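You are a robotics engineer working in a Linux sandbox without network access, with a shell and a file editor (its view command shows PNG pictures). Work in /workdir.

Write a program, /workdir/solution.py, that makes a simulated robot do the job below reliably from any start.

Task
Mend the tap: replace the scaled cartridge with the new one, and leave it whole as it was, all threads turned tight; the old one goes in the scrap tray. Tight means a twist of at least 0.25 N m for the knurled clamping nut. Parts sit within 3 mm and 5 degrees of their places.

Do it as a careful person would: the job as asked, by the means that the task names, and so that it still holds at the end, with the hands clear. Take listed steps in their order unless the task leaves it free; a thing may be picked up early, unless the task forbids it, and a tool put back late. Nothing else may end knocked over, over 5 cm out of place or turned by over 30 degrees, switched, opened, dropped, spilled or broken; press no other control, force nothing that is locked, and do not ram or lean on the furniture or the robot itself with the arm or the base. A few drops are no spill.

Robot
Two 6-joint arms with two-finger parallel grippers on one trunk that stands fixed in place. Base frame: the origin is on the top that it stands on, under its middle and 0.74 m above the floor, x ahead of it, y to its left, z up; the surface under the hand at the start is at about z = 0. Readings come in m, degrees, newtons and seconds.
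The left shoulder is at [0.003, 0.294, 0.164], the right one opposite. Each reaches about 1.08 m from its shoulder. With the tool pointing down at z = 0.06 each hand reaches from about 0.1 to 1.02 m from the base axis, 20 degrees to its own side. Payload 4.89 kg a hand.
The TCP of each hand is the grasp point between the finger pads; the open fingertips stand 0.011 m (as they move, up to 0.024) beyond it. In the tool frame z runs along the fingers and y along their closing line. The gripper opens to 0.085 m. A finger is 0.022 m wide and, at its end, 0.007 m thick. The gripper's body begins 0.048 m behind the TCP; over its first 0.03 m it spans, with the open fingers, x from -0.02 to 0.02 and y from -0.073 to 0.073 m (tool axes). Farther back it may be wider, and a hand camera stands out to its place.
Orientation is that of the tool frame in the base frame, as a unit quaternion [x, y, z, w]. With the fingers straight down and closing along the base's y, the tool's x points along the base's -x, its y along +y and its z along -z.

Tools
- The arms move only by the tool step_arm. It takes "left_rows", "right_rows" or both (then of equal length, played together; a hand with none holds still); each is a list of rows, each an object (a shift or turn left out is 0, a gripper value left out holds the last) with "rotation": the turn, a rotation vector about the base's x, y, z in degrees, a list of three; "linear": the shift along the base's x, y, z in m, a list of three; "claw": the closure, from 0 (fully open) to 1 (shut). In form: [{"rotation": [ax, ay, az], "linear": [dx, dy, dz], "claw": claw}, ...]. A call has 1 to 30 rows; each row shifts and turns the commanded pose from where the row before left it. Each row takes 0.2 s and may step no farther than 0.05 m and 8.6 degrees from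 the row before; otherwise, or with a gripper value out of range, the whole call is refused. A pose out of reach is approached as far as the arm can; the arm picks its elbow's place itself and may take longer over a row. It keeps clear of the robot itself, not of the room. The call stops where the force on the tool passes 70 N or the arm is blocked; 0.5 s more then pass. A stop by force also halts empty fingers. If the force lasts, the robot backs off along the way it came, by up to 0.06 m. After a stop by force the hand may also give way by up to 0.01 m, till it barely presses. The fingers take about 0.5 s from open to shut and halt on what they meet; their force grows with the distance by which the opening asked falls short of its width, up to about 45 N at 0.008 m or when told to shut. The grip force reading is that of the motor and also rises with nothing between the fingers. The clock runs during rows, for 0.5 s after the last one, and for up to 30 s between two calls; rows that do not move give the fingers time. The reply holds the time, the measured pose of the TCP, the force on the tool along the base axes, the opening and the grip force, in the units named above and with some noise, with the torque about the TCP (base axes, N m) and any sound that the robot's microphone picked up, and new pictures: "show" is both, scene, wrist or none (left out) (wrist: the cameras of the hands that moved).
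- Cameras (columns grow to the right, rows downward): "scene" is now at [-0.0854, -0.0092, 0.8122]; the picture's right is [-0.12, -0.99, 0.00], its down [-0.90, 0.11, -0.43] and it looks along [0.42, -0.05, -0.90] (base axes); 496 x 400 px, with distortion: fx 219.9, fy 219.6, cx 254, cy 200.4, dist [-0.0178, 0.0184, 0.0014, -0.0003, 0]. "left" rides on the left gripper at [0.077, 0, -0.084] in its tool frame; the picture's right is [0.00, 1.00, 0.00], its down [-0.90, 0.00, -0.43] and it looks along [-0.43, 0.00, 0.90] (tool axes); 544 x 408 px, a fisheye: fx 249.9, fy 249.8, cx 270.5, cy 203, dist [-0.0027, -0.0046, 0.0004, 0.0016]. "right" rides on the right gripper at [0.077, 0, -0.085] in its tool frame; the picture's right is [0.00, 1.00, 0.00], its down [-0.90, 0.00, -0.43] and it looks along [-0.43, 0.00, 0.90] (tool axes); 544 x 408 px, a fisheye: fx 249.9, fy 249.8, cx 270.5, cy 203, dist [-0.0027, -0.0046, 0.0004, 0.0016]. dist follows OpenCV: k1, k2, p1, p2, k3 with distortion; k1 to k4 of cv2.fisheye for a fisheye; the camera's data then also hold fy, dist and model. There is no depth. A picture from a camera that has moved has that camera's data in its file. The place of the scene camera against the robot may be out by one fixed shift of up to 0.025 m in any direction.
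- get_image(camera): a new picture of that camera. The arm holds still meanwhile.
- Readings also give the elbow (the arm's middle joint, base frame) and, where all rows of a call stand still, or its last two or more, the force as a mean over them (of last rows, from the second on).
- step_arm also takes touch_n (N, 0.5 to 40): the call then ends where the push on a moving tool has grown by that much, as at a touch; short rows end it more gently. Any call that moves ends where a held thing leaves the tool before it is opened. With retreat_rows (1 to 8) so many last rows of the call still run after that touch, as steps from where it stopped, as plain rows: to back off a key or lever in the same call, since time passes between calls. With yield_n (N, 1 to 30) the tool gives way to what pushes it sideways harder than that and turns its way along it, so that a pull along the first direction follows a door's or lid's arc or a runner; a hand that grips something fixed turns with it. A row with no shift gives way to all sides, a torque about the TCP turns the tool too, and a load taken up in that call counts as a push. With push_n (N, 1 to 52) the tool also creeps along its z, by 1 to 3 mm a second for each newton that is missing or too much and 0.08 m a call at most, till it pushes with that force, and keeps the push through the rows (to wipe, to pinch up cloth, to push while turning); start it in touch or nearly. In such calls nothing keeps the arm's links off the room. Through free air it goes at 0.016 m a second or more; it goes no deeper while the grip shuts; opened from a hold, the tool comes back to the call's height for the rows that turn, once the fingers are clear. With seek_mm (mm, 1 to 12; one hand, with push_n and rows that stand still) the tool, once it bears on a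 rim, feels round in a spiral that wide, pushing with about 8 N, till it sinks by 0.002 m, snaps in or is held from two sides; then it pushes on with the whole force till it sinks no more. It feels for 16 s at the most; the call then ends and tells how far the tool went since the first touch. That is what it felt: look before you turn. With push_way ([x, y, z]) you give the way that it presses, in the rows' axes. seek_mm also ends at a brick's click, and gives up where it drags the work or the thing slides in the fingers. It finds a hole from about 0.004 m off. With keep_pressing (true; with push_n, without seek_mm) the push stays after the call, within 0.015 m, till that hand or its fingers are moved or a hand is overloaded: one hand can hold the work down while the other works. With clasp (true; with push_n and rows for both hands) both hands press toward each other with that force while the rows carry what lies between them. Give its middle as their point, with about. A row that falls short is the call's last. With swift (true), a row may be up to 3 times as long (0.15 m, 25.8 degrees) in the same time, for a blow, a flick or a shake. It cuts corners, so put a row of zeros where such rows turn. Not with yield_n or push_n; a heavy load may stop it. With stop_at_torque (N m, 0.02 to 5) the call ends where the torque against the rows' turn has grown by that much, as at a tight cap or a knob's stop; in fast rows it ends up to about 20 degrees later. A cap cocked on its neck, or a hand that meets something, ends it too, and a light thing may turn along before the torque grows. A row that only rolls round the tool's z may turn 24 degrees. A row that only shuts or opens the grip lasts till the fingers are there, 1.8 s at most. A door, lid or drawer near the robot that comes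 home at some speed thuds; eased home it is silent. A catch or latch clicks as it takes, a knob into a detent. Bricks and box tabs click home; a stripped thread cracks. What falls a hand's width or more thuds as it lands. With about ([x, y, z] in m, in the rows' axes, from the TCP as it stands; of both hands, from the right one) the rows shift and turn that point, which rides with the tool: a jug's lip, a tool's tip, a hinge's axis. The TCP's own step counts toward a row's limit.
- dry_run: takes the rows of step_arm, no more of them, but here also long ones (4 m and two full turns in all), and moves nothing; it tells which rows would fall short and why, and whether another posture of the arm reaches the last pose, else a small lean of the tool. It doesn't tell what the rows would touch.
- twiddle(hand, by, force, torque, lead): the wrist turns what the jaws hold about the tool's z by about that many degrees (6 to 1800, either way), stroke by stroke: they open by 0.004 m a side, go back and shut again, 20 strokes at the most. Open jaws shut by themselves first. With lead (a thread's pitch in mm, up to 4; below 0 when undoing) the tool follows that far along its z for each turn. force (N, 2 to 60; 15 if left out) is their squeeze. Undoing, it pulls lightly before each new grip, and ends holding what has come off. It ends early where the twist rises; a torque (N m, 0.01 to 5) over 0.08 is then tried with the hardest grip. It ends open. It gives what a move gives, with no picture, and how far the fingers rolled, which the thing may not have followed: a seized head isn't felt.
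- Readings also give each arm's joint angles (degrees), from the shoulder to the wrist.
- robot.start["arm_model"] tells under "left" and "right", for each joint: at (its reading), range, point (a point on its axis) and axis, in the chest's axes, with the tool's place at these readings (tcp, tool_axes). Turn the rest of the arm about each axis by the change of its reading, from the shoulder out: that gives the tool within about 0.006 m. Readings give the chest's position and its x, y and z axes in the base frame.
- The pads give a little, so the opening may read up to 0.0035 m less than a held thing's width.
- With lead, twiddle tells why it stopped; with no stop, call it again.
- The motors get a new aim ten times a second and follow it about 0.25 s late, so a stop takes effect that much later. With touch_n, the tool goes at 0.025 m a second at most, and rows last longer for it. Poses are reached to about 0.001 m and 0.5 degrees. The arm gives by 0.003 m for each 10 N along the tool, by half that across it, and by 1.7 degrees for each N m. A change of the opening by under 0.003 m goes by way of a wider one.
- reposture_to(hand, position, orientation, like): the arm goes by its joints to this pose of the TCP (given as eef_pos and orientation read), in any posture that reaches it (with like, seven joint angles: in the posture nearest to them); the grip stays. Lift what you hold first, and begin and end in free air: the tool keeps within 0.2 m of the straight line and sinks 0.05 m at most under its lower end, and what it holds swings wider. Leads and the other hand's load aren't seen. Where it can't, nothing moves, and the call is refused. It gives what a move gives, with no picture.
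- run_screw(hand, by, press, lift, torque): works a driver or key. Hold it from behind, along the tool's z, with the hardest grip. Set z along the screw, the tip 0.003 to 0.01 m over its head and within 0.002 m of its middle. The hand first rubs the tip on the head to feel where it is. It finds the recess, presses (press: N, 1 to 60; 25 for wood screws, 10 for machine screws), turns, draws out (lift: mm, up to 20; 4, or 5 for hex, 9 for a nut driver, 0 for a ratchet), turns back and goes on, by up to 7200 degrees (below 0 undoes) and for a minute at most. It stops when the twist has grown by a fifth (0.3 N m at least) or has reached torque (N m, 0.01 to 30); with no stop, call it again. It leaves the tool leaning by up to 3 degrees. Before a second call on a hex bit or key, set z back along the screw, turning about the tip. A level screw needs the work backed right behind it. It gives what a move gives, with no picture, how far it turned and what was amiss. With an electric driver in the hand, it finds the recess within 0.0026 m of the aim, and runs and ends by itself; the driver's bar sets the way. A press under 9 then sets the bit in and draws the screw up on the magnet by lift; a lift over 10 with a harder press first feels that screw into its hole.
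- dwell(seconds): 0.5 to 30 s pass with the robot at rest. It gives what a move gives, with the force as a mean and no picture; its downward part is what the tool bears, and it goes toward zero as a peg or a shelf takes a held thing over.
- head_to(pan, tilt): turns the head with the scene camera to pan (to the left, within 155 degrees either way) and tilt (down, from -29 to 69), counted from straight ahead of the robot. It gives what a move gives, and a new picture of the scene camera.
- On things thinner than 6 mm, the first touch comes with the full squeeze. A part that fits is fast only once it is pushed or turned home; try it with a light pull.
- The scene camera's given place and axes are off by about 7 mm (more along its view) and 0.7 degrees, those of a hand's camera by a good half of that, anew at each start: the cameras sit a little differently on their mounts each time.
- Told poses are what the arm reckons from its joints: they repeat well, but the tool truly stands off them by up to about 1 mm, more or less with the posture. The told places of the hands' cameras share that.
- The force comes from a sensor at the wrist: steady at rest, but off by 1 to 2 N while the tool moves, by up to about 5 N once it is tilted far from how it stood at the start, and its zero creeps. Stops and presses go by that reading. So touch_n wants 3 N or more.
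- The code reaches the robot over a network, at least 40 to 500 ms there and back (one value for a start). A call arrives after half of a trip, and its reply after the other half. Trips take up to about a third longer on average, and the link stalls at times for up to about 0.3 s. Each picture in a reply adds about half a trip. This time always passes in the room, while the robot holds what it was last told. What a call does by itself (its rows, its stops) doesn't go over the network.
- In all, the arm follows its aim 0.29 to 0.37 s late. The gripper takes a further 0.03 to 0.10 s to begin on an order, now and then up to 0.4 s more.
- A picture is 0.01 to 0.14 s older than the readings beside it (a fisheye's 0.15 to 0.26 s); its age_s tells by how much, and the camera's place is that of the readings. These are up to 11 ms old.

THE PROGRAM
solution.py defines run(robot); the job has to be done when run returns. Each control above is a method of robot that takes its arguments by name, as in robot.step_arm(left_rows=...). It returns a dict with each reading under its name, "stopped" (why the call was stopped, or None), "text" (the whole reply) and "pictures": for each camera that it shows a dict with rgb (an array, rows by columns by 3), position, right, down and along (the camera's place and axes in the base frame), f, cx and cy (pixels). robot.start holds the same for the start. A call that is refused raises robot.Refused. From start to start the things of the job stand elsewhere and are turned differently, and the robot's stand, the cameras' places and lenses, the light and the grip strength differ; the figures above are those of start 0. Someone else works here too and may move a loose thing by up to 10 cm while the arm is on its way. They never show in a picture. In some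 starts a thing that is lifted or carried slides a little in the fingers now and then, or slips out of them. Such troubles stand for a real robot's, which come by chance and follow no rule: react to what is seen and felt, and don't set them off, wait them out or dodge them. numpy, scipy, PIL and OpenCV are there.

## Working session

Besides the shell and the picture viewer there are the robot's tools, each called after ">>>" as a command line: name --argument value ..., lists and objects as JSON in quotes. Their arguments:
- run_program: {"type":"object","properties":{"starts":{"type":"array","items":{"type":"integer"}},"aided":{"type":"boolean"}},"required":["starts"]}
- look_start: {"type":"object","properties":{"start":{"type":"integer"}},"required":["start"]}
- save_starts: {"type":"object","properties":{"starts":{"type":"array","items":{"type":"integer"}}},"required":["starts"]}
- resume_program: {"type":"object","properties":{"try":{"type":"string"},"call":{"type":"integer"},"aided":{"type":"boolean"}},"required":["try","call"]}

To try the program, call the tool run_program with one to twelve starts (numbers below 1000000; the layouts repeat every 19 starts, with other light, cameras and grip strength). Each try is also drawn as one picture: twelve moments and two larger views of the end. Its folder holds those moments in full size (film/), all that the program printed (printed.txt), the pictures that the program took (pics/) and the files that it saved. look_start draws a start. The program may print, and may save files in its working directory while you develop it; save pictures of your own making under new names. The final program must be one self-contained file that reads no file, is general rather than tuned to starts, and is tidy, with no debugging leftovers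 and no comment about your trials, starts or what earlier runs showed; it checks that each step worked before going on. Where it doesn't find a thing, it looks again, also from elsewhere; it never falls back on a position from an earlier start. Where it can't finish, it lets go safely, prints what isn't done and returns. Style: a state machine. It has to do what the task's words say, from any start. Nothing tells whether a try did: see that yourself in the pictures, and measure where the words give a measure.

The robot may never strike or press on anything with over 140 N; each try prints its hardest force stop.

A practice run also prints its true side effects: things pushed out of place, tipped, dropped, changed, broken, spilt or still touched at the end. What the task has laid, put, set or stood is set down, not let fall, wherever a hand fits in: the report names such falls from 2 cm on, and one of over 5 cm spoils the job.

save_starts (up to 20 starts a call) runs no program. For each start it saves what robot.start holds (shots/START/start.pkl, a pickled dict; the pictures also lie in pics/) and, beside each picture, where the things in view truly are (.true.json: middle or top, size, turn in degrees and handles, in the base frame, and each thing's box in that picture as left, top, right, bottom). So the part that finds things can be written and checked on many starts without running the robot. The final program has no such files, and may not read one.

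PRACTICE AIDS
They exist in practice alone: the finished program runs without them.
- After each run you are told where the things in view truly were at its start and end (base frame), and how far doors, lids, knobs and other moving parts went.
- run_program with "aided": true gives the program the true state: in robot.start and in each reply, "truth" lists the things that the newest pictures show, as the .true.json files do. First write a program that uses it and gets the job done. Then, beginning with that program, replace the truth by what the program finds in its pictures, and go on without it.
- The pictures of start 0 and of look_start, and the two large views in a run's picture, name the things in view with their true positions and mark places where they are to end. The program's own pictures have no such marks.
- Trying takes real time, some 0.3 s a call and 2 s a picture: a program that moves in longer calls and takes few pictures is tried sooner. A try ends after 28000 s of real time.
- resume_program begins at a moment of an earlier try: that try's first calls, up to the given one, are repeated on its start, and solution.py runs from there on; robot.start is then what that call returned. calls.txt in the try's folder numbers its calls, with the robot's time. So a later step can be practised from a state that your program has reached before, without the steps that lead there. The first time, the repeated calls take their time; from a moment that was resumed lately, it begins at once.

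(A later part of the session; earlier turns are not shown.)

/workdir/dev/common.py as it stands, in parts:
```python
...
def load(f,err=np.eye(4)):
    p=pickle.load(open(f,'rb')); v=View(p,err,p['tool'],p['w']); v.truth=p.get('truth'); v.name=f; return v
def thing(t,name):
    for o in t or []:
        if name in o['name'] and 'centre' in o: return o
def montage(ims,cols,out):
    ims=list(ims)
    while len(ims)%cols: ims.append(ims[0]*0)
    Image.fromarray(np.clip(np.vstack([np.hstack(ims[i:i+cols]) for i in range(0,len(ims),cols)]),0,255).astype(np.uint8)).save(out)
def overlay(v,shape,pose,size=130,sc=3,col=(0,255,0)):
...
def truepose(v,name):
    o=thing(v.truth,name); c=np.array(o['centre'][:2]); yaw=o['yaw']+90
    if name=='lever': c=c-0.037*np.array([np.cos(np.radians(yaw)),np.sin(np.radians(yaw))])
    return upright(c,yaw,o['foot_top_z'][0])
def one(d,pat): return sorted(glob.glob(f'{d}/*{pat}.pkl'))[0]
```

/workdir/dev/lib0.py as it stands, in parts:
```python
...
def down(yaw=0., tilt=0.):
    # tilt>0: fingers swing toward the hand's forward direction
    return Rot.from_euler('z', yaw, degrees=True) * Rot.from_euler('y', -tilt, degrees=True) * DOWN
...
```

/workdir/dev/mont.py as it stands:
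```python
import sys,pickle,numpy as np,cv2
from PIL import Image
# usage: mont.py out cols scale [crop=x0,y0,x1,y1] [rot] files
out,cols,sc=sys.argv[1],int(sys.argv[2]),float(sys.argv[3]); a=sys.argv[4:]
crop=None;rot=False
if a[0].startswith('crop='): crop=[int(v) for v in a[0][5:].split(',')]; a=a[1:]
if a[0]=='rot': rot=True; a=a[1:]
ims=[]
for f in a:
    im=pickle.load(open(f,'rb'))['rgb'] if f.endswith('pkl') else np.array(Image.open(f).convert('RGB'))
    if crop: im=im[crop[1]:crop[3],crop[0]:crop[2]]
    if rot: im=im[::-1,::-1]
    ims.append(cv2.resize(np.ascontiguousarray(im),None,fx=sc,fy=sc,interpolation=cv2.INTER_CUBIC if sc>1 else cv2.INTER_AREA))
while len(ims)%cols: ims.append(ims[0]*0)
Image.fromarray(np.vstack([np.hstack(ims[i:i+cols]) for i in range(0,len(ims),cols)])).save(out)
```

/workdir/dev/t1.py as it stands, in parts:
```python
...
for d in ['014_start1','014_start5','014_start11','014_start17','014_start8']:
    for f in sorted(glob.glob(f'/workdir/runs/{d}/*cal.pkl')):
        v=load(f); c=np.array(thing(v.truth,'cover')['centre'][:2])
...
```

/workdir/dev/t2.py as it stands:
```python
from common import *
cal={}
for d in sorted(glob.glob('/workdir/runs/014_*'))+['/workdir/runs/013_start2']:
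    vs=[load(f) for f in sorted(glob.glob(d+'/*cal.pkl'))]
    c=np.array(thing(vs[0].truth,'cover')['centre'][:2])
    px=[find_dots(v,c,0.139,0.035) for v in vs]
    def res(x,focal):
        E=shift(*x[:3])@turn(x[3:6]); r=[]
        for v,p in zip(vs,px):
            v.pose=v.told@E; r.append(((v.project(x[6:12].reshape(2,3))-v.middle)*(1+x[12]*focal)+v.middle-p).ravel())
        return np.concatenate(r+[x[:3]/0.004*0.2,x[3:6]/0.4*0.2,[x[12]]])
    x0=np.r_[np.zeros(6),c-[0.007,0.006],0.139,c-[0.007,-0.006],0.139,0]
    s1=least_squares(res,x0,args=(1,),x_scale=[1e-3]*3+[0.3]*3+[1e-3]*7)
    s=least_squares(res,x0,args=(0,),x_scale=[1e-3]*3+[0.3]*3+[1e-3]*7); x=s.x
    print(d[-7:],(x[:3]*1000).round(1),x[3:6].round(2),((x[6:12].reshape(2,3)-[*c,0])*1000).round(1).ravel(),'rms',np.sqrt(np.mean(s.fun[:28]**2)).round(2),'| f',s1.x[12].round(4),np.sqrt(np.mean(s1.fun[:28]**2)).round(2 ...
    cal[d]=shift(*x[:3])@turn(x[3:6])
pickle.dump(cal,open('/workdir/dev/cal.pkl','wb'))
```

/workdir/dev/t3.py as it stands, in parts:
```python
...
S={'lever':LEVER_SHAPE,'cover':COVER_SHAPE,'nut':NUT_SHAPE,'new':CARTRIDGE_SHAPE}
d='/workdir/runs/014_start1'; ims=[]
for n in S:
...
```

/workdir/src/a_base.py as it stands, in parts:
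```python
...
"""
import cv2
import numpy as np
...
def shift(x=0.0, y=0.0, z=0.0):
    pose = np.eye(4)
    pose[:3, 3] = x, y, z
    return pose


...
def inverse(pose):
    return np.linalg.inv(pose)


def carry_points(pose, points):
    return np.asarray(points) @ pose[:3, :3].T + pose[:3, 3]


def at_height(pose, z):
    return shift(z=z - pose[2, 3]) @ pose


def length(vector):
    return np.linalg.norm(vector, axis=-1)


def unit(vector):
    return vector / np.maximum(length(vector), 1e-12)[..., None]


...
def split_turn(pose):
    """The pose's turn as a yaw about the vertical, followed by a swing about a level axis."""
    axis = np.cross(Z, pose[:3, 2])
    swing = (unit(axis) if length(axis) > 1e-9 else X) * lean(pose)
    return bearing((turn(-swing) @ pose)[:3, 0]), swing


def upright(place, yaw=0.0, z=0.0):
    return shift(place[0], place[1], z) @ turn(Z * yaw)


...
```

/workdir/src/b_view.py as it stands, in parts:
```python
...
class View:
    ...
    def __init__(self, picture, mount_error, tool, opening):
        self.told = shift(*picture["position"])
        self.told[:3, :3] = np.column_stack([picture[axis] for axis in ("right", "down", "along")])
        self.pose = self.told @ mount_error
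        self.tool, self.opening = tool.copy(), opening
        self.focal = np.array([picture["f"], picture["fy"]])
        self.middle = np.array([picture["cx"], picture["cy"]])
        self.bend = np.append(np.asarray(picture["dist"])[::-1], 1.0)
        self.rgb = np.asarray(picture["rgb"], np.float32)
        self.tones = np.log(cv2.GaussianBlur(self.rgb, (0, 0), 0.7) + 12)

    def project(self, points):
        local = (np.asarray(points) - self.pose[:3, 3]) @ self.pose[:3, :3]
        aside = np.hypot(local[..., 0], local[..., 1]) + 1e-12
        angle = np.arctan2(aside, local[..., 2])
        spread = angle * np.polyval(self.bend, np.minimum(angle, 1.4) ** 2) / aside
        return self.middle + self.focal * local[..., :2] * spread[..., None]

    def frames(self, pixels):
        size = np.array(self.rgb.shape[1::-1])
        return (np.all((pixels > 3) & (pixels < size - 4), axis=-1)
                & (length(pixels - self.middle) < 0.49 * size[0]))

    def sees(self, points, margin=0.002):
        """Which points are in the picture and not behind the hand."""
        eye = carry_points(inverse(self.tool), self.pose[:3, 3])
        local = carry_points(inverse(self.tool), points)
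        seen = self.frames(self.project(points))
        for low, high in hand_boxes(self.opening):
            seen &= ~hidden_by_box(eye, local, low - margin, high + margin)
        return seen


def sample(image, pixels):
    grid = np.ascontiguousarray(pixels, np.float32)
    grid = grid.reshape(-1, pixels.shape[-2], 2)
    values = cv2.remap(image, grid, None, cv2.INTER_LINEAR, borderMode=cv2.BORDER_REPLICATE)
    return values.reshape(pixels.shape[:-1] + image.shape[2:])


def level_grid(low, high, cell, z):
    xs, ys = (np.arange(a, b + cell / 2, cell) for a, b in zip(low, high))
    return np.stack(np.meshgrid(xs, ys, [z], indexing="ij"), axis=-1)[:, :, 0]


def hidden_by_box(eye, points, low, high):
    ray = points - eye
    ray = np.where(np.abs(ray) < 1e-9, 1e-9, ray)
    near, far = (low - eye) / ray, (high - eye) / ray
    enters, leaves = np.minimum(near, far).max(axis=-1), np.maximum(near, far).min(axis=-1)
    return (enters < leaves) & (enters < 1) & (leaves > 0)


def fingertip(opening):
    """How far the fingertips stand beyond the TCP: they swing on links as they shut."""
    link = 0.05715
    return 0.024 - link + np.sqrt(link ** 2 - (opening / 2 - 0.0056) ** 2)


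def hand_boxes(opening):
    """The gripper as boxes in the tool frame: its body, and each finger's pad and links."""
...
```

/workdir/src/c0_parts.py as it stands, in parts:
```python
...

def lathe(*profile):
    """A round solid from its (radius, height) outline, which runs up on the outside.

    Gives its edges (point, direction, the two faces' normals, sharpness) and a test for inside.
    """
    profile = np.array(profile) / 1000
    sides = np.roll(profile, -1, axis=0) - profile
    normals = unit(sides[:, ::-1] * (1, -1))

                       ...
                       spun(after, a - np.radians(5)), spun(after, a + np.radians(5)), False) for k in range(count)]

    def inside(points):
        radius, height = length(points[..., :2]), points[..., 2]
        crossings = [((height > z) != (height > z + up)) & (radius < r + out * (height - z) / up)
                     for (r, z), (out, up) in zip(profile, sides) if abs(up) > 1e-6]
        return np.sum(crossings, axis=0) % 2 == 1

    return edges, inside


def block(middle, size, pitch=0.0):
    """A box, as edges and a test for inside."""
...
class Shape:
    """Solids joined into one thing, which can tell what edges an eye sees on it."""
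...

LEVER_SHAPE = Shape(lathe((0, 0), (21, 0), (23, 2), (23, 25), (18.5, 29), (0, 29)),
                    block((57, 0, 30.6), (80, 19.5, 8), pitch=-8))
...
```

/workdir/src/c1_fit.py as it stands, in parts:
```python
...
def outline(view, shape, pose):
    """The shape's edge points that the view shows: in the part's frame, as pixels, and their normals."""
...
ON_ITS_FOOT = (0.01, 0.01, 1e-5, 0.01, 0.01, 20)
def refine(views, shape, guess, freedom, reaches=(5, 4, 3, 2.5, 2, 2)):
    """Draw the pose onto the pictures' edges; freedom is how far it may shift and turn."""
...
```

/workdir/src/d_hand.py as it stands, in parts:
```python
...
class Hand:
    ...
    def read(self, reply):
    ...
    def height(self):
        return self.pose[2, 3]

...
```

```bash
cd /workdir && head -2 runs/015_start1/log.txt | cut -c1-900; for d in runs/015_*; do echo -n "${d#runs/015_}: "; grep -E "^(lever|cover|nut|scaled|new) " $d/log.txt | sed -E "s/ \{.*'tilt': ([0-9]+).*/ t\1/" | tr '\n' ';'; echo; done; grep try runs/015_start1/log.txt; grep -h "grip nut" -A5 runs/015_start8/log.txt
```

```text
{'stopped': None, 'text': 'every row is in reach', 'every row is in reach': '', 'truth': [{'name': 'new cartridge', 'centre': [0.38, -0.181, 0.035], 'size': [0.041, 0.035, 0.07], 'yaw': -72.0, 'tilt': 0, 'foot_top_z': [0.0, 0.07]}, {'name': 'chrome tap cover', 'centre': [0.285, -0.1, 0.094], 'size': [0.056, 0.056, 0.028], 'yaw': -90.0, 'tilt': 0, 'foot_top_z': [0.08, 0.109]}, {'name': 'spare tap lever', 'centre': [0.322, -0.1, 0.13], 'size': [0.046, 0.12, 0.04], 'yaw': -90.0, 'tilt': 0, 'foot_top_z': [0.11, 0.151]}, {'name': 'scrap tray', 'top': [0.31, 0.197, 0.004], 'size': [0.128, 0.098], 'yaw': -97.0}], 'pictures': {}}
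{'stopped': None, 'text': "right hand would fall short: row 2 (row 2: the arm would meet the robot's body; short by 0.136 m and 0.0 degrees; no clear posture reaches the last pose from here; it does with the tool turned by [-30.0, 0.0, 0.0] degrees about the base axes)", 'right hand would fall short': "row 2 (row 2: the arm would meet the robot's body; short by 0.136 m and 0.0 degrees; no clear posture reaches the last pose from here; it does with the tool turned by [-30.0, 0.0, 0.0] degrees about the base axes)", 'truth': [{'name': 'new cartridge', 'centre': [0.38, -0.181, 0.035], 'size': [0.041, 0.035, 0.07], 'yaw': -72.0, 'tilt': 0, 'foot_top_z': [0.0, 0.07]}, {'name': 'chrome tap cover', 'centre': [0.285, -0.1, 0.094], 'size': [0.056, 0.056, 0.028], 'yaw': -90.0, 'tilt': 0, 'foot_top_z': [0.08, 0.109]}, {'name': 'spare tap lever', 'centre': [0.322, -0.1, 0.13], 'size': [0.046, 0.12, 
start1: lever 2 t0;cover 3 t180;nut 3 t180;scaled 0 t48;new 2 t0;
start10: lever 1 t0;cover 1 t180;nut 2 t180;scaled 3 t0;new 3 t0;
start12: lever 2 t0;cover 1 t0;nut 1 t0;
start13: lever 1 t0;cover 0 t42;
start16: lever 0 t8;cover 1 t0;nut 2 t0;scaled 3 t84;new 2 t0;
start17: lever 0 t174;cover 1 t180;nut 0 t18;
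start2: lever 3 t174;cover 3 t0;nut 1 t0;scaled 1 t90;new 0 t90;
start3: lever 0 t174;cover 3 t0;nut 3 t0;scaled 2 t0;new 2 t0;
start5: lever 1 t0;cover 2 t0;nut 2 t0;scaled 3 t0;
start7: lever 2 t0;cover 1 t180;nut 0 t0;scaled 0 t0;
start8: lever 1 t0;cover 1 t5;nut 1 t26;scaled 2 t0;new 2 t0;
start9: lever 1 t0;
try t126.0 p[ 284.5 -100.   106.6] y-170 s[ 0.2 -0.2] f[  2.4   6.3 -11.2] mz-0.04 w49.5
try t139.2 p[284.4 -99.7 107.7] y-170 s[ 0.  -0.1] f[  3.7   3.5 -15. ] mz0.05 w49.5
try t152.6 p[ 284.7 -100.   109.8] y-170 s[ 0.1 -0.1] f[  3.4   6.6 -12.6] mz0.02 w49.1
try t165.4 p[ 284.2 -100.3  116.6] y-170 s[ 0.4 -0.1] f[-0.2 -0.2 -1.8] mz-0.01 w48.8
grip nut t110.8 p[285.  -99.6 105.2] y-100 s[-0.4 -0.3] f[5.3 1.3 0.2] mz-0.08 w49.6
try t115.5 p[ 285.7 -100.   106.3] y-170 s[-0.2 -0. ] f[  5.4   0.8 -13.5] mz-0.04 w49.6
try t128.7 p[ 285.5 -100.3  107.9] y-170 s[0. 0.] f[ 6.2  0.6 -9.4] mz-0.01 w49.6
try t140.8 p[ 285.1 -100.1  109.8] y-170 s[-0.1 -0. ] f[  2.5   1.4 -12.2] mz-0.01 w49.3
try t153.9 p[285.1 -99.8 116. ] y-170 s[-0.4  0.2] f[ 0.3 -0.4 -1.4] mz-0.01 w49.0
nut 1 {'name': 'knurled clamping nut', 'centre': [0.286, -0.193, 0.019], 'size': [0.049, 0.049, 0.017], 'yaw': -107.0, 'tilt': 26, 'foot_top_z': [-0.002, 0.039]}
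```

View /workdir/runs/015_start16/film.png

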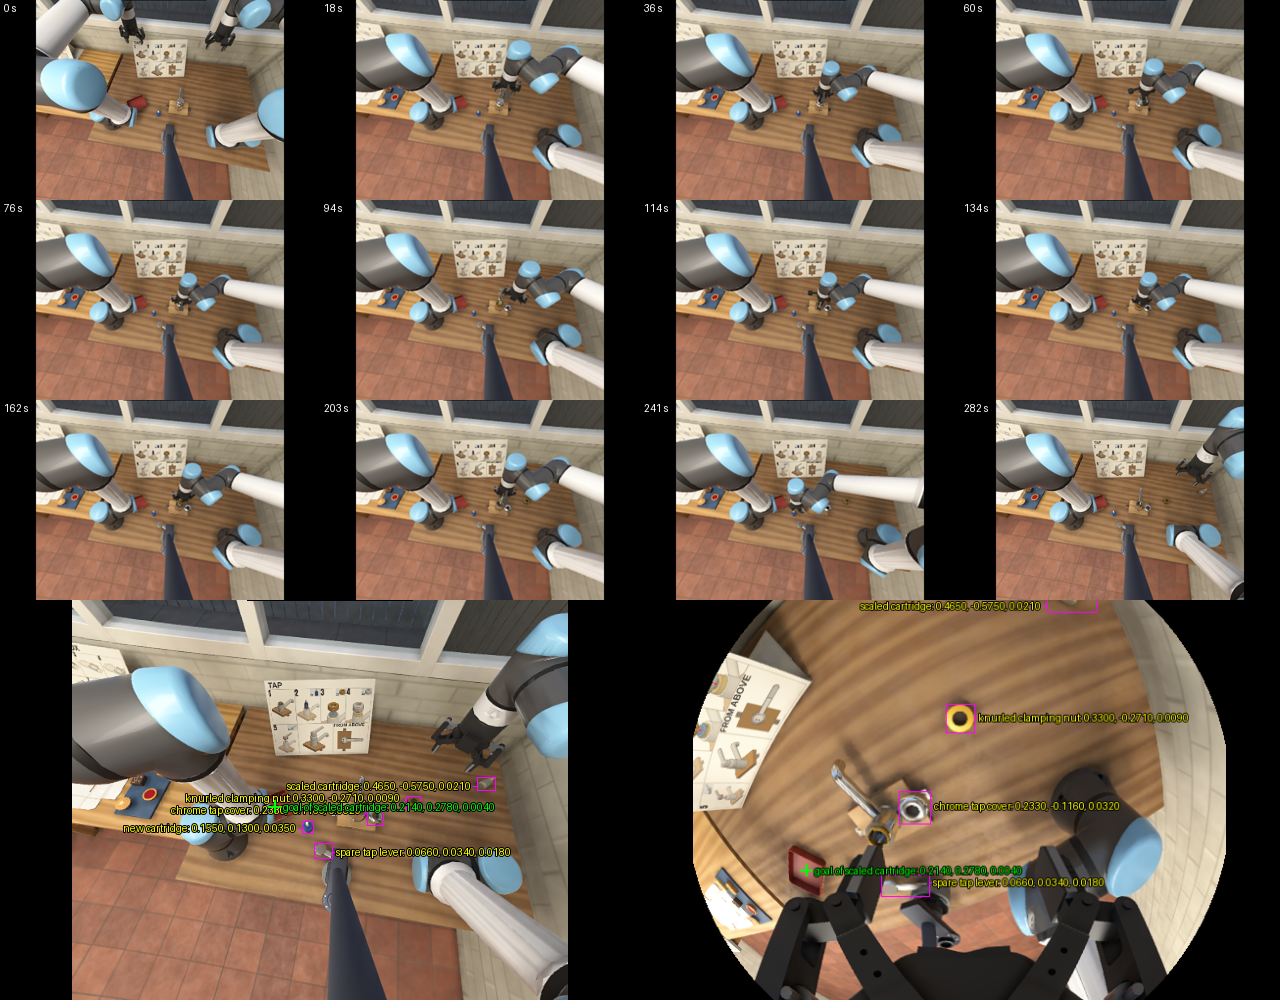

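```bash
cd /workdir
sed -i "s#glob.glob('/workdir/runs/014_\*')#glob.glob('/workdir/runs/01[45]_*')#" dev/t2.py && cd dev && python3 t2.py | tail -13 | cut -c1-130 && cat > t5.py <<'E'
from common import *
cal=pickle.load(open('cal.pkl','rb')); ims=[]
for s,n in [(1,'cover'),(10,'nut'),(2,'lever'),(3,'lever'),(2,'new'),(2,'scaled'),(13,'cover'),(17,'nut'),(8,'nut'),(7,'scaled')]:
    d=f'/workdir/runs/015_start{s}'
    for f in sorted(glob.glob(f'{d}/*fell_{n}.pkl')):
        v=load(f,cal[d]); o=thing(v.truth,n)
        if not o: ims.append(np.zeros((260,260,3))); continue
        size=130 if n=='lever' else 86.6; sc=260/size
        c=v.project(np.array(o['centre']))-size/2
        ims.append(cv2.warpAffine(v.rgb,np.array([[sc,0,-c[0]*sc],[0,sc,-c[1]*sc]]),(260,260),flags=cv2.INTER_CUBIC))
montage(ims,6,'/workdir/v1.png')
E
python3 t5.py
```

```text
_start1 [-2.4 -4.7 -0.3] [-0.22  0.58 -0.11] [ -7.8  -5.2 140.2  -7.9   6.7 140.2] rms 0.23 | f 0.004 0.23 140.2
start10 [ 5.1  1.7 -1. ] [ 0.05 -0.1   0.91] [ -8.5  -6.4 138.8  -8.4   5.6 138.6] rms 0.17 | f -0.0158 0.17 138.6
start12 [ 0.2 -5.2 -2.8] [-0.76 -0.3  -0.18] [ -7.9  -6.3 140.2  -7.8   5.9 140.1] rms 0.23 | f -0.0148 0.23 140.0
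start13 [  6.   -4.4 -11.8] [-0.83 -0.8  -0.  ] [ -9.1  -6.3 140.6  -9.    6.4 140.7] rms 0.27 | f -0.0511 0.26 140.0
start16 [-1.2 -4.2 -9.7] [0.14 0.08 0.18] [ -7.5  -6.  139.   -7.4   5.9 139. ] rms 0.25 | f -0.0245 0.25 138.8
start17 [-3.3 -2.9  1.5] [-0.65  0.01 -0.2 ] [ -7.6  -5.6 139.   -7.6   6.5 139.1] rms 0.15 | f 0.0006 0.15 139.0
_start2 [5.3 0.7 9.1] [-0.06 -0.02  0.42] [ -7.2  -5.6 140.4  -7.2   6.4 140.5] rms 0.21 | f 0.0171 0.22 140.6
_start3 [ 0.8 -3.  -3.9] [-0.61  0.02  0.42] [ -7.7  -5.6 139.9  -7.7   6.5 140. ] rms 0.1 | f -0.0192 0.1 139.8
_start5 [-0.6 -1.4 -7.7] [-0.51 -0.18 -0.16] [ -8.7  -6.8 139.6  -8.7   5.4 139.5] rms 0.12 | f -0.027 0.12 139.3
_start7 [-2.5  0.4 -1.2] [-0.2   0.22 -0.39] [ -8.3  -6.3 139.3  -8.5   5.6 139.3] rms 0.33 | f 0.0066 0.33 139.4
_start8 [-4.1 -0.3 -2.2] [-0.41  0.31 -0.31] [ -8.5  -6.2 139.6  -8.5   6.  139.5] rms 0.18 | f -0.0058 0.18 139.5
_start9 [ 2.1 -1.5 -7. ] [ 0.13 -0.01 -0.06] [ -7.4  -5.6 139.6  -7.4   6.3 139.7] rms 0.14 | f -0.0169 0.15 139.5
_start2 [ 4.2 -0.3  9. ] [-0.32  0.49  0.26] [ -7.2  -5.6 139.9  -7.2   6.5 140. ] rms 0.14 | f 0.022 0.14 140.1
```

View /workdir/v1.png

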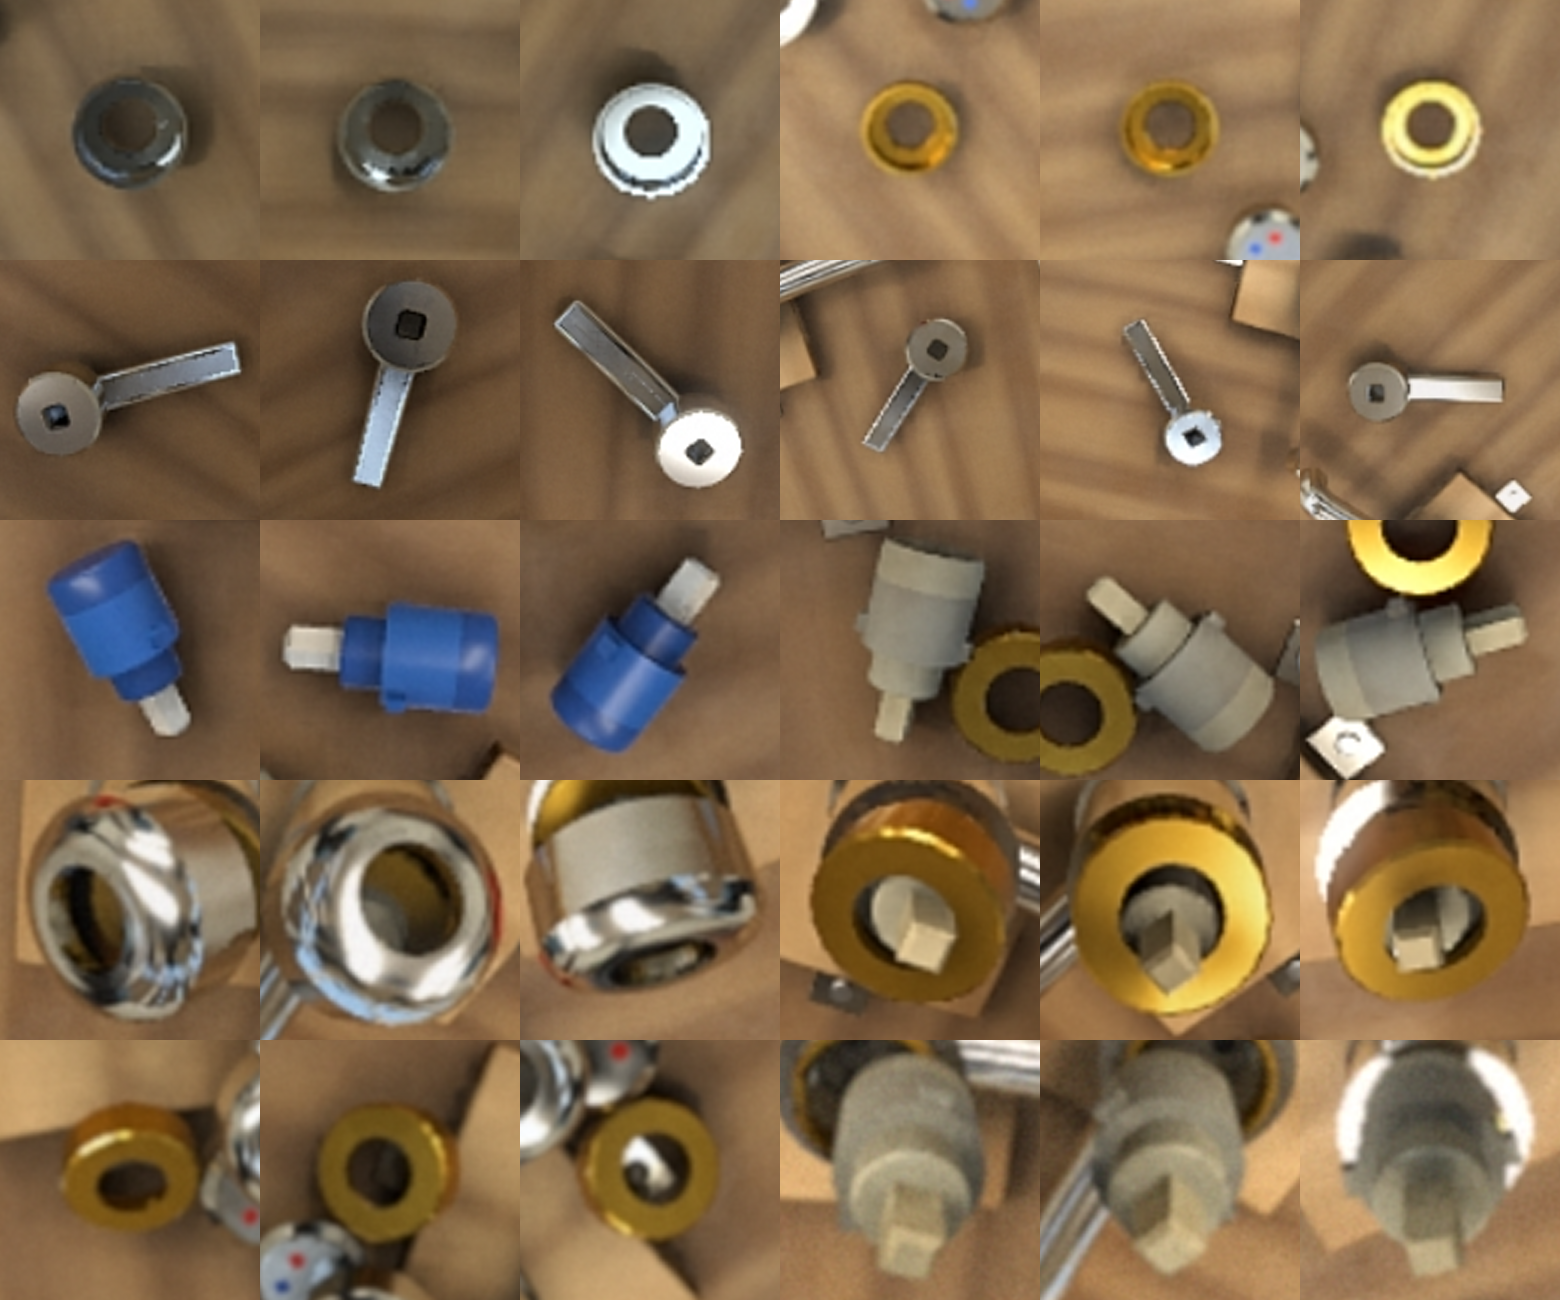

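```bash
cd /workdir && python3 - <<'E'
import re
s=open('src/b_view.py').read()
s=s.replace('''        self.tones = np.log(cv2.GaussianBlur(self.rgb, (0, 0), 0.7) + 12)
''','''        self.tones = np.log(blur(self.rgb, 0.7) + 12)
        self.screens = []

    @cached_property
    def edges(self):
        """Each pixel's edge as a vector at twice its normal's angle; a clear edge has length 1."""
        down, right = np.gradient(self.tones, axis=(0, 1))
        twice = np.dstack([(right ** 2 - down ** 2).sum(axis=2), 2 * (right * down).sum(axis=2)])
        power = (right ** 2 + down ** 2).sum(axis=2)
        return twice / (0.5 * power + 0.5 * cv2.dilate(power, np.ones((3, 3))) + 0.07 ** 2)[..., None]

    @cached_property
    def colours(self):
        """Red over green, green over blue, and brightness, as logarithms."""
        red, green, blue = cv2.split(blur(self.tones, 1.0))
        return np.dstack([red - green, green - blue, (red + green + blue) / 3])

    @cached_property
    def foreign(self):
        """From 0 where a pixel has the table's colour to 1 where it clearly has not."""
        table = level_grid((0.1, -0.45), (0.45, 0.35), 0.005, 0.0).reshape(-1, 3)
        wood = sample(self.colours, self.project(table[self.sees(table)]))
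        apart = np.abs(wood - np.median(wood, axis=0))
        wood = wood[np.all(apart < 4 * np.median(apart, axis=0), axis=1)]
        spread = np.cov(wood.T) + np.diag([0.015, 0.02, 0.1]) ** 2
        off = self.colours - wood.mean(axis=0)
        return ramp(np.sqrt((off @ np.linalg.inv(spread) * off).sum(axis=2)), 3.5, 6.5)
''')
s=s.replace('''        """Which points are in the picture and not behind the hand."""
        eye = carry_points(inverse(self.tool), self.pose[:3, 3])
        local = carry_points(inverse(self.tool), points)
        seen = self.frames(self.project(points))
        for low, high in hand_boxes(self.opening):
            seen &= ~hidden_by_box(eye, local, low - margin, high + margin)
        return seen
''','''        """Which points are in the picture, and neither behind the hand nor behind a screen."""
        seen = self.frames(self.project(points))
        for pose, boxes in [(self.tool, self.hand)] + self.screens:
            back = inverse(pose)
            seen &= ~hidden(carry_points(back, self.pose[:3, 3]), carry_points(back, points), boxes)
        return seen


def blur(image, width):
    return cv2.GaussianBlur(image, (0, 0), width)


def ramp(values, low, high):
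    return np.clip((values - low) / (high - low), 0, 1).astype(np.float32)
''').replace('def sees(self, points, margin=0.002)','def sees(self, points)')
s=s.replace("self.tool, self.opening = tool.copy(), opening","self.tool, self.hand = tool.copy(), hand_boxes(opening) + [[-0.002], [0.002]]")
a=s.index('def hidden_by_box'); b=s.index('def fingertip')
s=s[:a]+'''def hidden(eye, points, boxes):
    """Which points lie behind one of the boxes, each given by its low and its high corner."""
    enters, leaves = np.float32(0), np.float32(1)
    for axis in range(3):
        ray = np.float32(points[..., axis, None] - eye[axis] + 1e-9)
        near, far = (np.float32(boxes[:, side, axis] - eye[axis]) / ray for side in (0, 1))
        enters, leaves = np.maximum(enters, np.minimum(near, far)), np.minimum(leaves, np.maximum(near, far))
    return (enters < leaves).any(axis=-1)


'''+s[b:]
open('src/b_view.py','w').write(s)
s=open('src/a_base.py').read()
s=s.replace('import cv2','from functools import cached_property\n\nimport cv2',1)
open('src/a_base.py','w').write(s)
E
cd dev && cat > t6.py <<'E'
from common import *
cal=pickle.load(open('cal.pkl','rb'))
S={'lever':LEVER_SHAPE,'cover':COVER_SHAPE,'nut':NUT_SHAPE,'new':CARTRIDGE_SHAPE}
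def tomo(pairs,rs,zs):
    a=np.radians(np.arange(0,360,8)); R,Zs,A=np.meshgrid(rs/1000,zs/1000,a); tot=0;cnt=0
    p=np.stack([R*np.cos(A),R*np.sin(A),Zs],-1); t=np.stack([-np.sin(A),np.cos(A),0*A],-1)
    for v,P in pairs:
        w=carry_points(P,p); px=v.project(w); n=unit(v.project(carry_points(P,p+0.0005*t))-px)[...,::-1]*(1,-1)
        e=sample(v.edges,px); s=e[...,0]*(n[...,0]**2-n[...,1]**2)+e[...,1]*2*n[...,0]*n[...,1]; m=v.sees(w)
        tot=tot+(s*m).sum(-1); cnt=cnt+m.sum(-1)
    return tot/np.maximum(cnt,1)
def draw(t,rs,zs):
    im=cv2.applyColorMap(np.clip(t/t.max()*255,0,255).astype(np.uint8),cv2.COLORMAP_JET)[::-1,:,::-1]; im=cv2.resize(im,None,fx=4,fy=4,interpolation=cv2.INTER_CUBIC)
    for r in range(5,int(rs[-1]),5):
        x=int((r-rs[0])*8+2); im[::4,x]=255; cv2.putText(im,str(r),(x-8,12),0,0.4,(255,255,255))
    for z in range(int(zs[0])+5,int(zs[-1]),5):
        y=len(im)-int((z-zs[0])*8+2); im[y,::4]=255; cv2.putText(im,str(z),(0,y),0,0.4,(255,255,255))
    return im
rs=np.arange(2,36,0.5); ims=[]
for n in S:
    pairs=[]
    for d in ['/workdir/runs/014_start1','/workdir/runs/014_start3','/workdir/runs/013_start2']:
        vs=[load(sorted(glob.glob(f'{d}/*{k}_{n}.pkl'))[-1],cal[d]) for k in('far','near','pre','grip')]
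        P=refine(vs[:3],S[n],truepose(vs[1],n),ON_ITS_FOOT); pairs+=[(v,P) for v in vs[1:]]
    for s in (1,3,2,5):
        d=f'/workdir/runs/015_start{s}'; m={'new':'scaled'}.get(n,n)
        vs=[load(f,cal[d]) for f in sorted(glob.glob(f'{d}/*tap_{m}.pkl' if n!='lever' else f'{d}/*cal.pkl'))]
        P=truepose(vs[0],m); P[2,3]={'lever':.1105,'cover':.0802,'nut':.082,'new':.058}[n]
        P=refine(vs,S[n],P,ON_ITS_FOOT); pairs+=[(v,P) for v in vs]
    zs=np.arange(-5,75,0.5); ims.append(draw(tomo(pairs,rs,zs),rs,zs))
pairs=[]
for s in (1,3,2,5,8):
    d=f'/workdir/runs/015_start{s}'
    vs=[load(f,cal[d]) for f in sorted(glob.glob(f'{d}/*tap_nut.pkl'))]; P=at_height(refine(vs,NUT_SHAPE,truepose(vs[0],'nut'),ON_ITS_FOOT),0)
    pairs+=[(load(f,cal[d]),P) for f in sorted(glob.glob(f'{d}/*tap_none.pkl')+glob.glob(f'{d}/*fell_new.pkl'))]
zs=np.arange(20,100,0.5); ims.append(draw(tomo(pairs,rs,zs),rs,zs))
montage(ims,5,'/workdir/v1.png')
E
time python3 t6.py; cd ..; python3 dev/mont.py v2.png 3 1.0 runs/015_start3/*tap_none.pkl runs/015_start3/*fell_new.pkl
```

```text
real	0m30.055s
user	0m28.599s
sys	0m1.776s
```

View /workdir/v1.png

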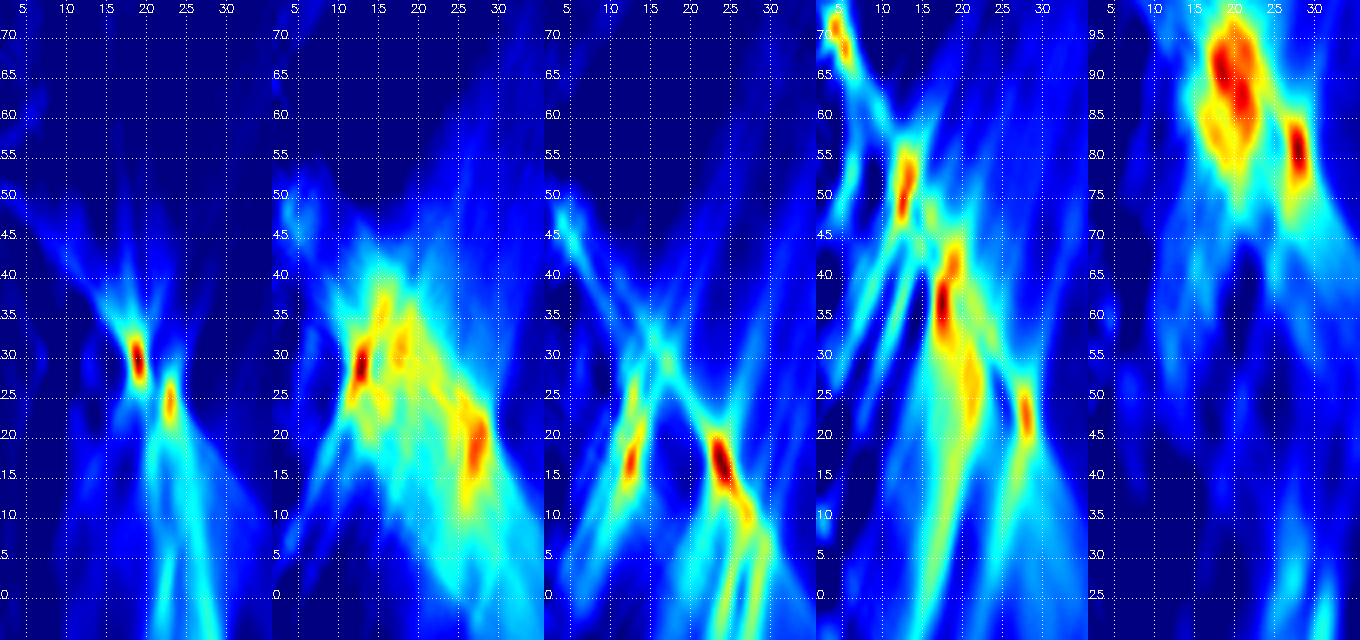

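View /workdir/v2.png

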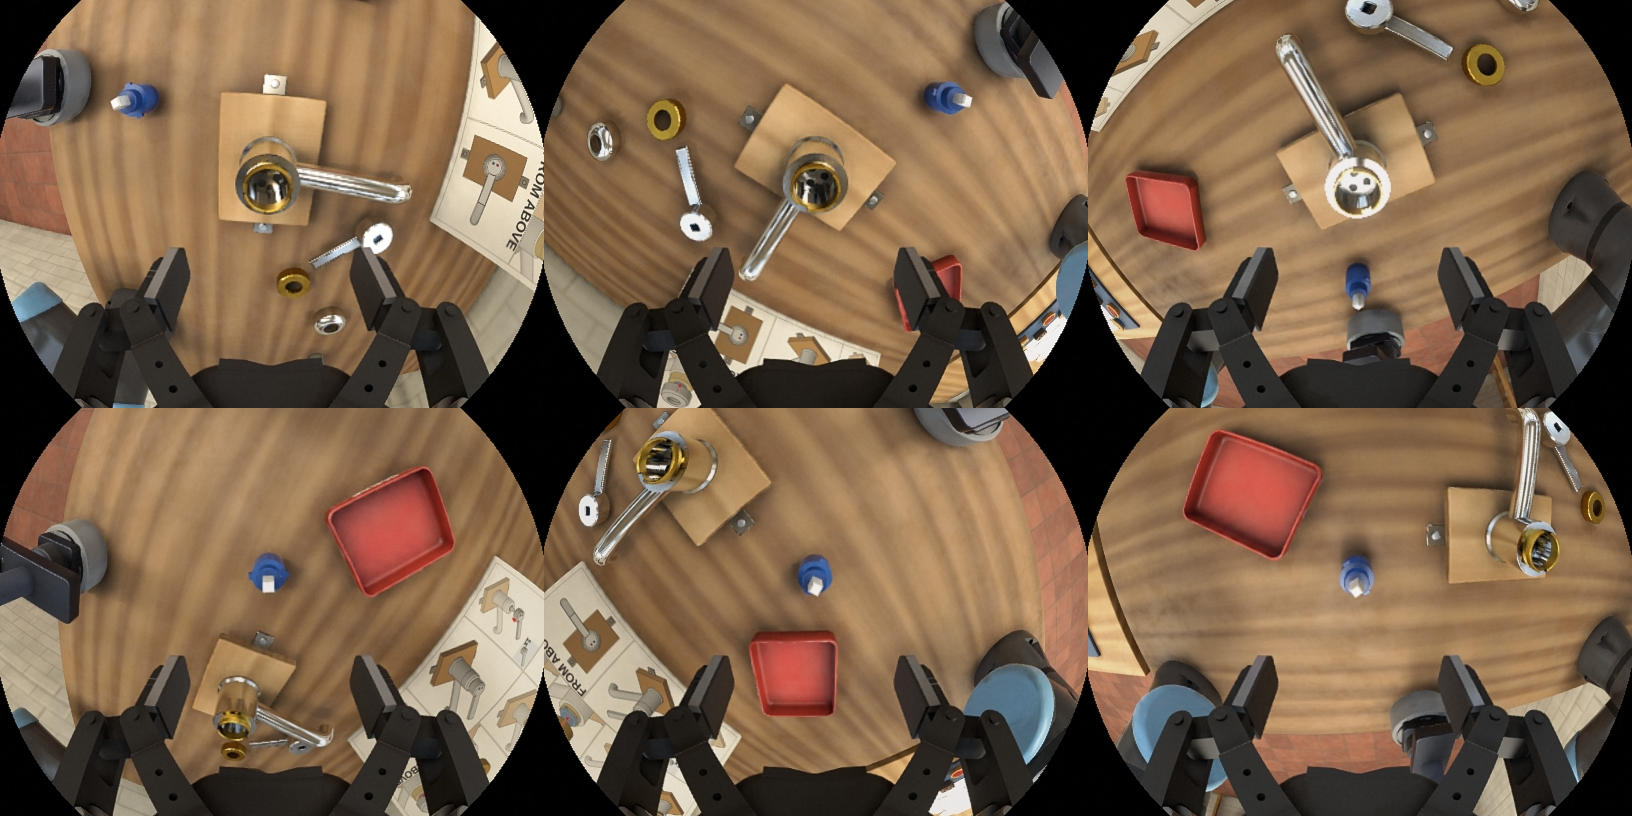

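```bash
cd /workdir && python3 - <<'E'
s=open('src/c0_parts.py').read()
a=s.index('LEVER_SHAPE = ')
s=s[:a]+'''DOTS = np.array([(-8, -6, 29.3), (-8, 6, 29.3)]) / 1000
LEVER_SHAPE = Shape(lathe((0, 0), (23, 0), (23, 24.5), (19, 29.2), (0, 29.2)),
                    block((57, 0, 30.6), (80, 19.5, 8), pitch=-8), block((0, 0, 1), (11.5, 11.5, 2)),
                    *(lathe((0, -2), (3, -2), (3, 0), (0, 0), foot=dot) for dot in DOTS))
COVER_SHAPE = Shape(lathe((25.5, 0), (28, 0), (28, 19), (27, 22), (24, 25.5), (18, 28.5), (13, 28.5), (13, 26),
                          (19, 26), (25.5, 20)))
NUT_SHAPE = Shape(lathe((21, 0), (24, 0), (24, 16.9), (12.6, 16.9), (12.6, 14), (21, 14)))
CARTRIDGE_SHAPE = Shape(lathe((0, 0), (16.5, 0), (17.5, 2.5), (17.5, 37.5), (12.2, 37.5), (12.2, 50), (0, 50)),
                        block((0, 0, 59.5), (10, 10, 20)), block((0, 0, 33.5), (5, 41, 7)))
TRAY_SHAPE = Shape(block((0, 0, 2), (138, 108, 4)), *(block((x, 0, 14), (3, 110, 28)) for x in (-68.5, 68.5)),
                   *(block((0, y, 14), (140, 3, 28)) for y in (-53.5, 53.5)))
BOARD_SHAPE = Shape(block((0, 0, 9), (110, 150, 18)))
'''
s=s.replace('def lathe(*profile):','def lathe(*profile, foot=(0, 0, 0)):')
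s=s.replace('''        radius, height = length(points[..., :2]), points[..., 2]''','''        radius, height = length(points[..., :2] - foot[:2]), points[..., 2] - foot[2]''')
s=s.replace('''    return edges, inside
''','''    return [(point + foot, *rest) for point, *rest in edges], inside
''')
open('src/c0_parts.py','w').write(s)
s=open('src/c1_fit.py').read()
s+='''

def agreement(edges, pixels, normals):
    """How well the picture's edges at these pixels run across these normals, summed over the pixels."""
    twice = np.column_stack([normals[:, 0] ** 2 - normals[:, 1] ** 2, 2 * normals[:, 0] * normals[:, 1]])
    return sample(edges, pixels).reshape(pixels.shape[:-2] + (-1,)) @ np.float32(twice.ravel())


def likeness(views, shape, pose):
    """From about 0 where the pictures show no such shape in this pose, to 1."""
    outlines = [(view.edges, *outline(view, shape, pose)[1:]) for view in views]
    count = sum(len(pixels) for _, pixels, _ in outlines)
    return sum(agreement(*seen) for seen in outlines if len(seen[1])) / (count + 20 * len(views))


def search(views, shape, seeds, shifts, keep):
    """Try each seed pose with each shift. Gives the best few poses, one for a seed."""
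    place = carry_points(seeds[0], shape.middle)
    soft = [blur(view.edges, 0.002 * view.focal[0] / length(place - view.pose[:3, 3])) for view in views]
    tried = []
    for seed in seeds:
        total, count = np.zeros(len(shifts)), 20 * len(views)
        for view, edges in zip(views, soft):
            points, pixels, normals = (values[::2] for values in outline(view, shape, seed))
            if len(points):
                points = carry_points(seed, points)
                slopes = [(view.project(points + 0.01 * axis) - view.project(points - 0.01 * axis)) / 0.02
                          for axis in (X, Y, Z)]
                total += agreement(edges, np.float32(pixels) + np.tensordot(np.float32(shifts), np.float32(slopes), 1),
                                   normals)
                count += len(points)
        tried.append((total.max() / count, shift(*shifts[total.argmax()]) @ seed))
    return [pose for _, pose in sorted(tried, key=lambda one: -one[0])[:keep]]


def disc(reach, heights=(0.0,), cell=0.003):
    """Shifts that fill a level disc, at each height."""
    shifts = np.concatenate([level_grid((-reach, -reach), (reach, reach), cell, z) for z in heights]).reshape(-1, 3)
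    return shifts[length(shifts[:, :2]) <= reach + 1e-6]
'''
open('src/c1_fit.py','w').write(s)
E
cd dev && cat > t7.py <<'E'
from common import *
cal=pickle.load(open('cal.pkl','rb'))
d='/workdir/runs/015_start3'
vs=[load(f,cal[d]) for f in sorted(glob.glob(f'{d}/*tap_none.pkl')+glob.glob(f'{d}/*fell_new.pkl'))]
def tri(obs):
    return least_squares(lambda p:np.concatenate([vs[i].project(p)-px for i,px in obs]),[0.4,-0.1,0.1]).x-[0.285,-0.1,0]
print('spout end',tri([(0,(409,193)),(1,(746-544,276)),(2,(1283-1088,40)),(3,(331,741-408)),(4,(598-544,563-408))]))
print('nozzle',tri([(0,(400,181)),(3,(322,725-408))]))
print('root',tri([(0,(297,175)),(3,(257,716-408)),(4,(660-544,493-408)),(5,(1524-1088,516-408))]))
print('bracket',tri([(0,(275,84)),(2,(1428-1088,134))]))
P=upright([0.285,-0.1]); sp=Shape(block((88,0,74),(135,20,20),pitch=-16),block((0,0,49),(56,56,62)),block((0,0,9),(110,150,18)))
o=thing(vs[3].truth,'tray'); print(o); Tr=refine(vs[3:5],TRAY_SHAPE,upright(o['centre'],o['yaw']),ON_ITS_FOOT); print(Tr[:3,3],likeness(vs[3:5],TRAY_SHAPE,Tr))
B=refine(vs,BOARD_SHAPE,P,ON_ITS_FOOT); print(B[:3,3],split_turn(B)[0])
montage([overlay(vs[i],sp,P,220,2) for i in (0,3,4,5)]+[overlay(v,TRAY_SHAPE,Tr,220,2) for v in vs[3:5]],3,'/workdir/v1.png')
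E
time python3 t7.py
```

```text
spout end [0.146 0.    0.068]
nozzle [0.141 0.004 0.045]
root [0.028 0.007 0.061]
bracket [ -262.064  -170.917 -2093.769]
{'name': 'scrap tray', 'centre': [0.36, 0.187, 0.014], 'size': [0.14, 0.11, 0.028], 'yaw': -124.0, 'tilt': 0, 'foot_top_z': [0.0, 0.028]}
[ 0.361  0.188 -0.   ] 0.3964128
[ 0.285 -0.1   -0.   ] -0.28434450141402506
real	0m7.003s
user	0m4.563s
sys	0m2.649s
```

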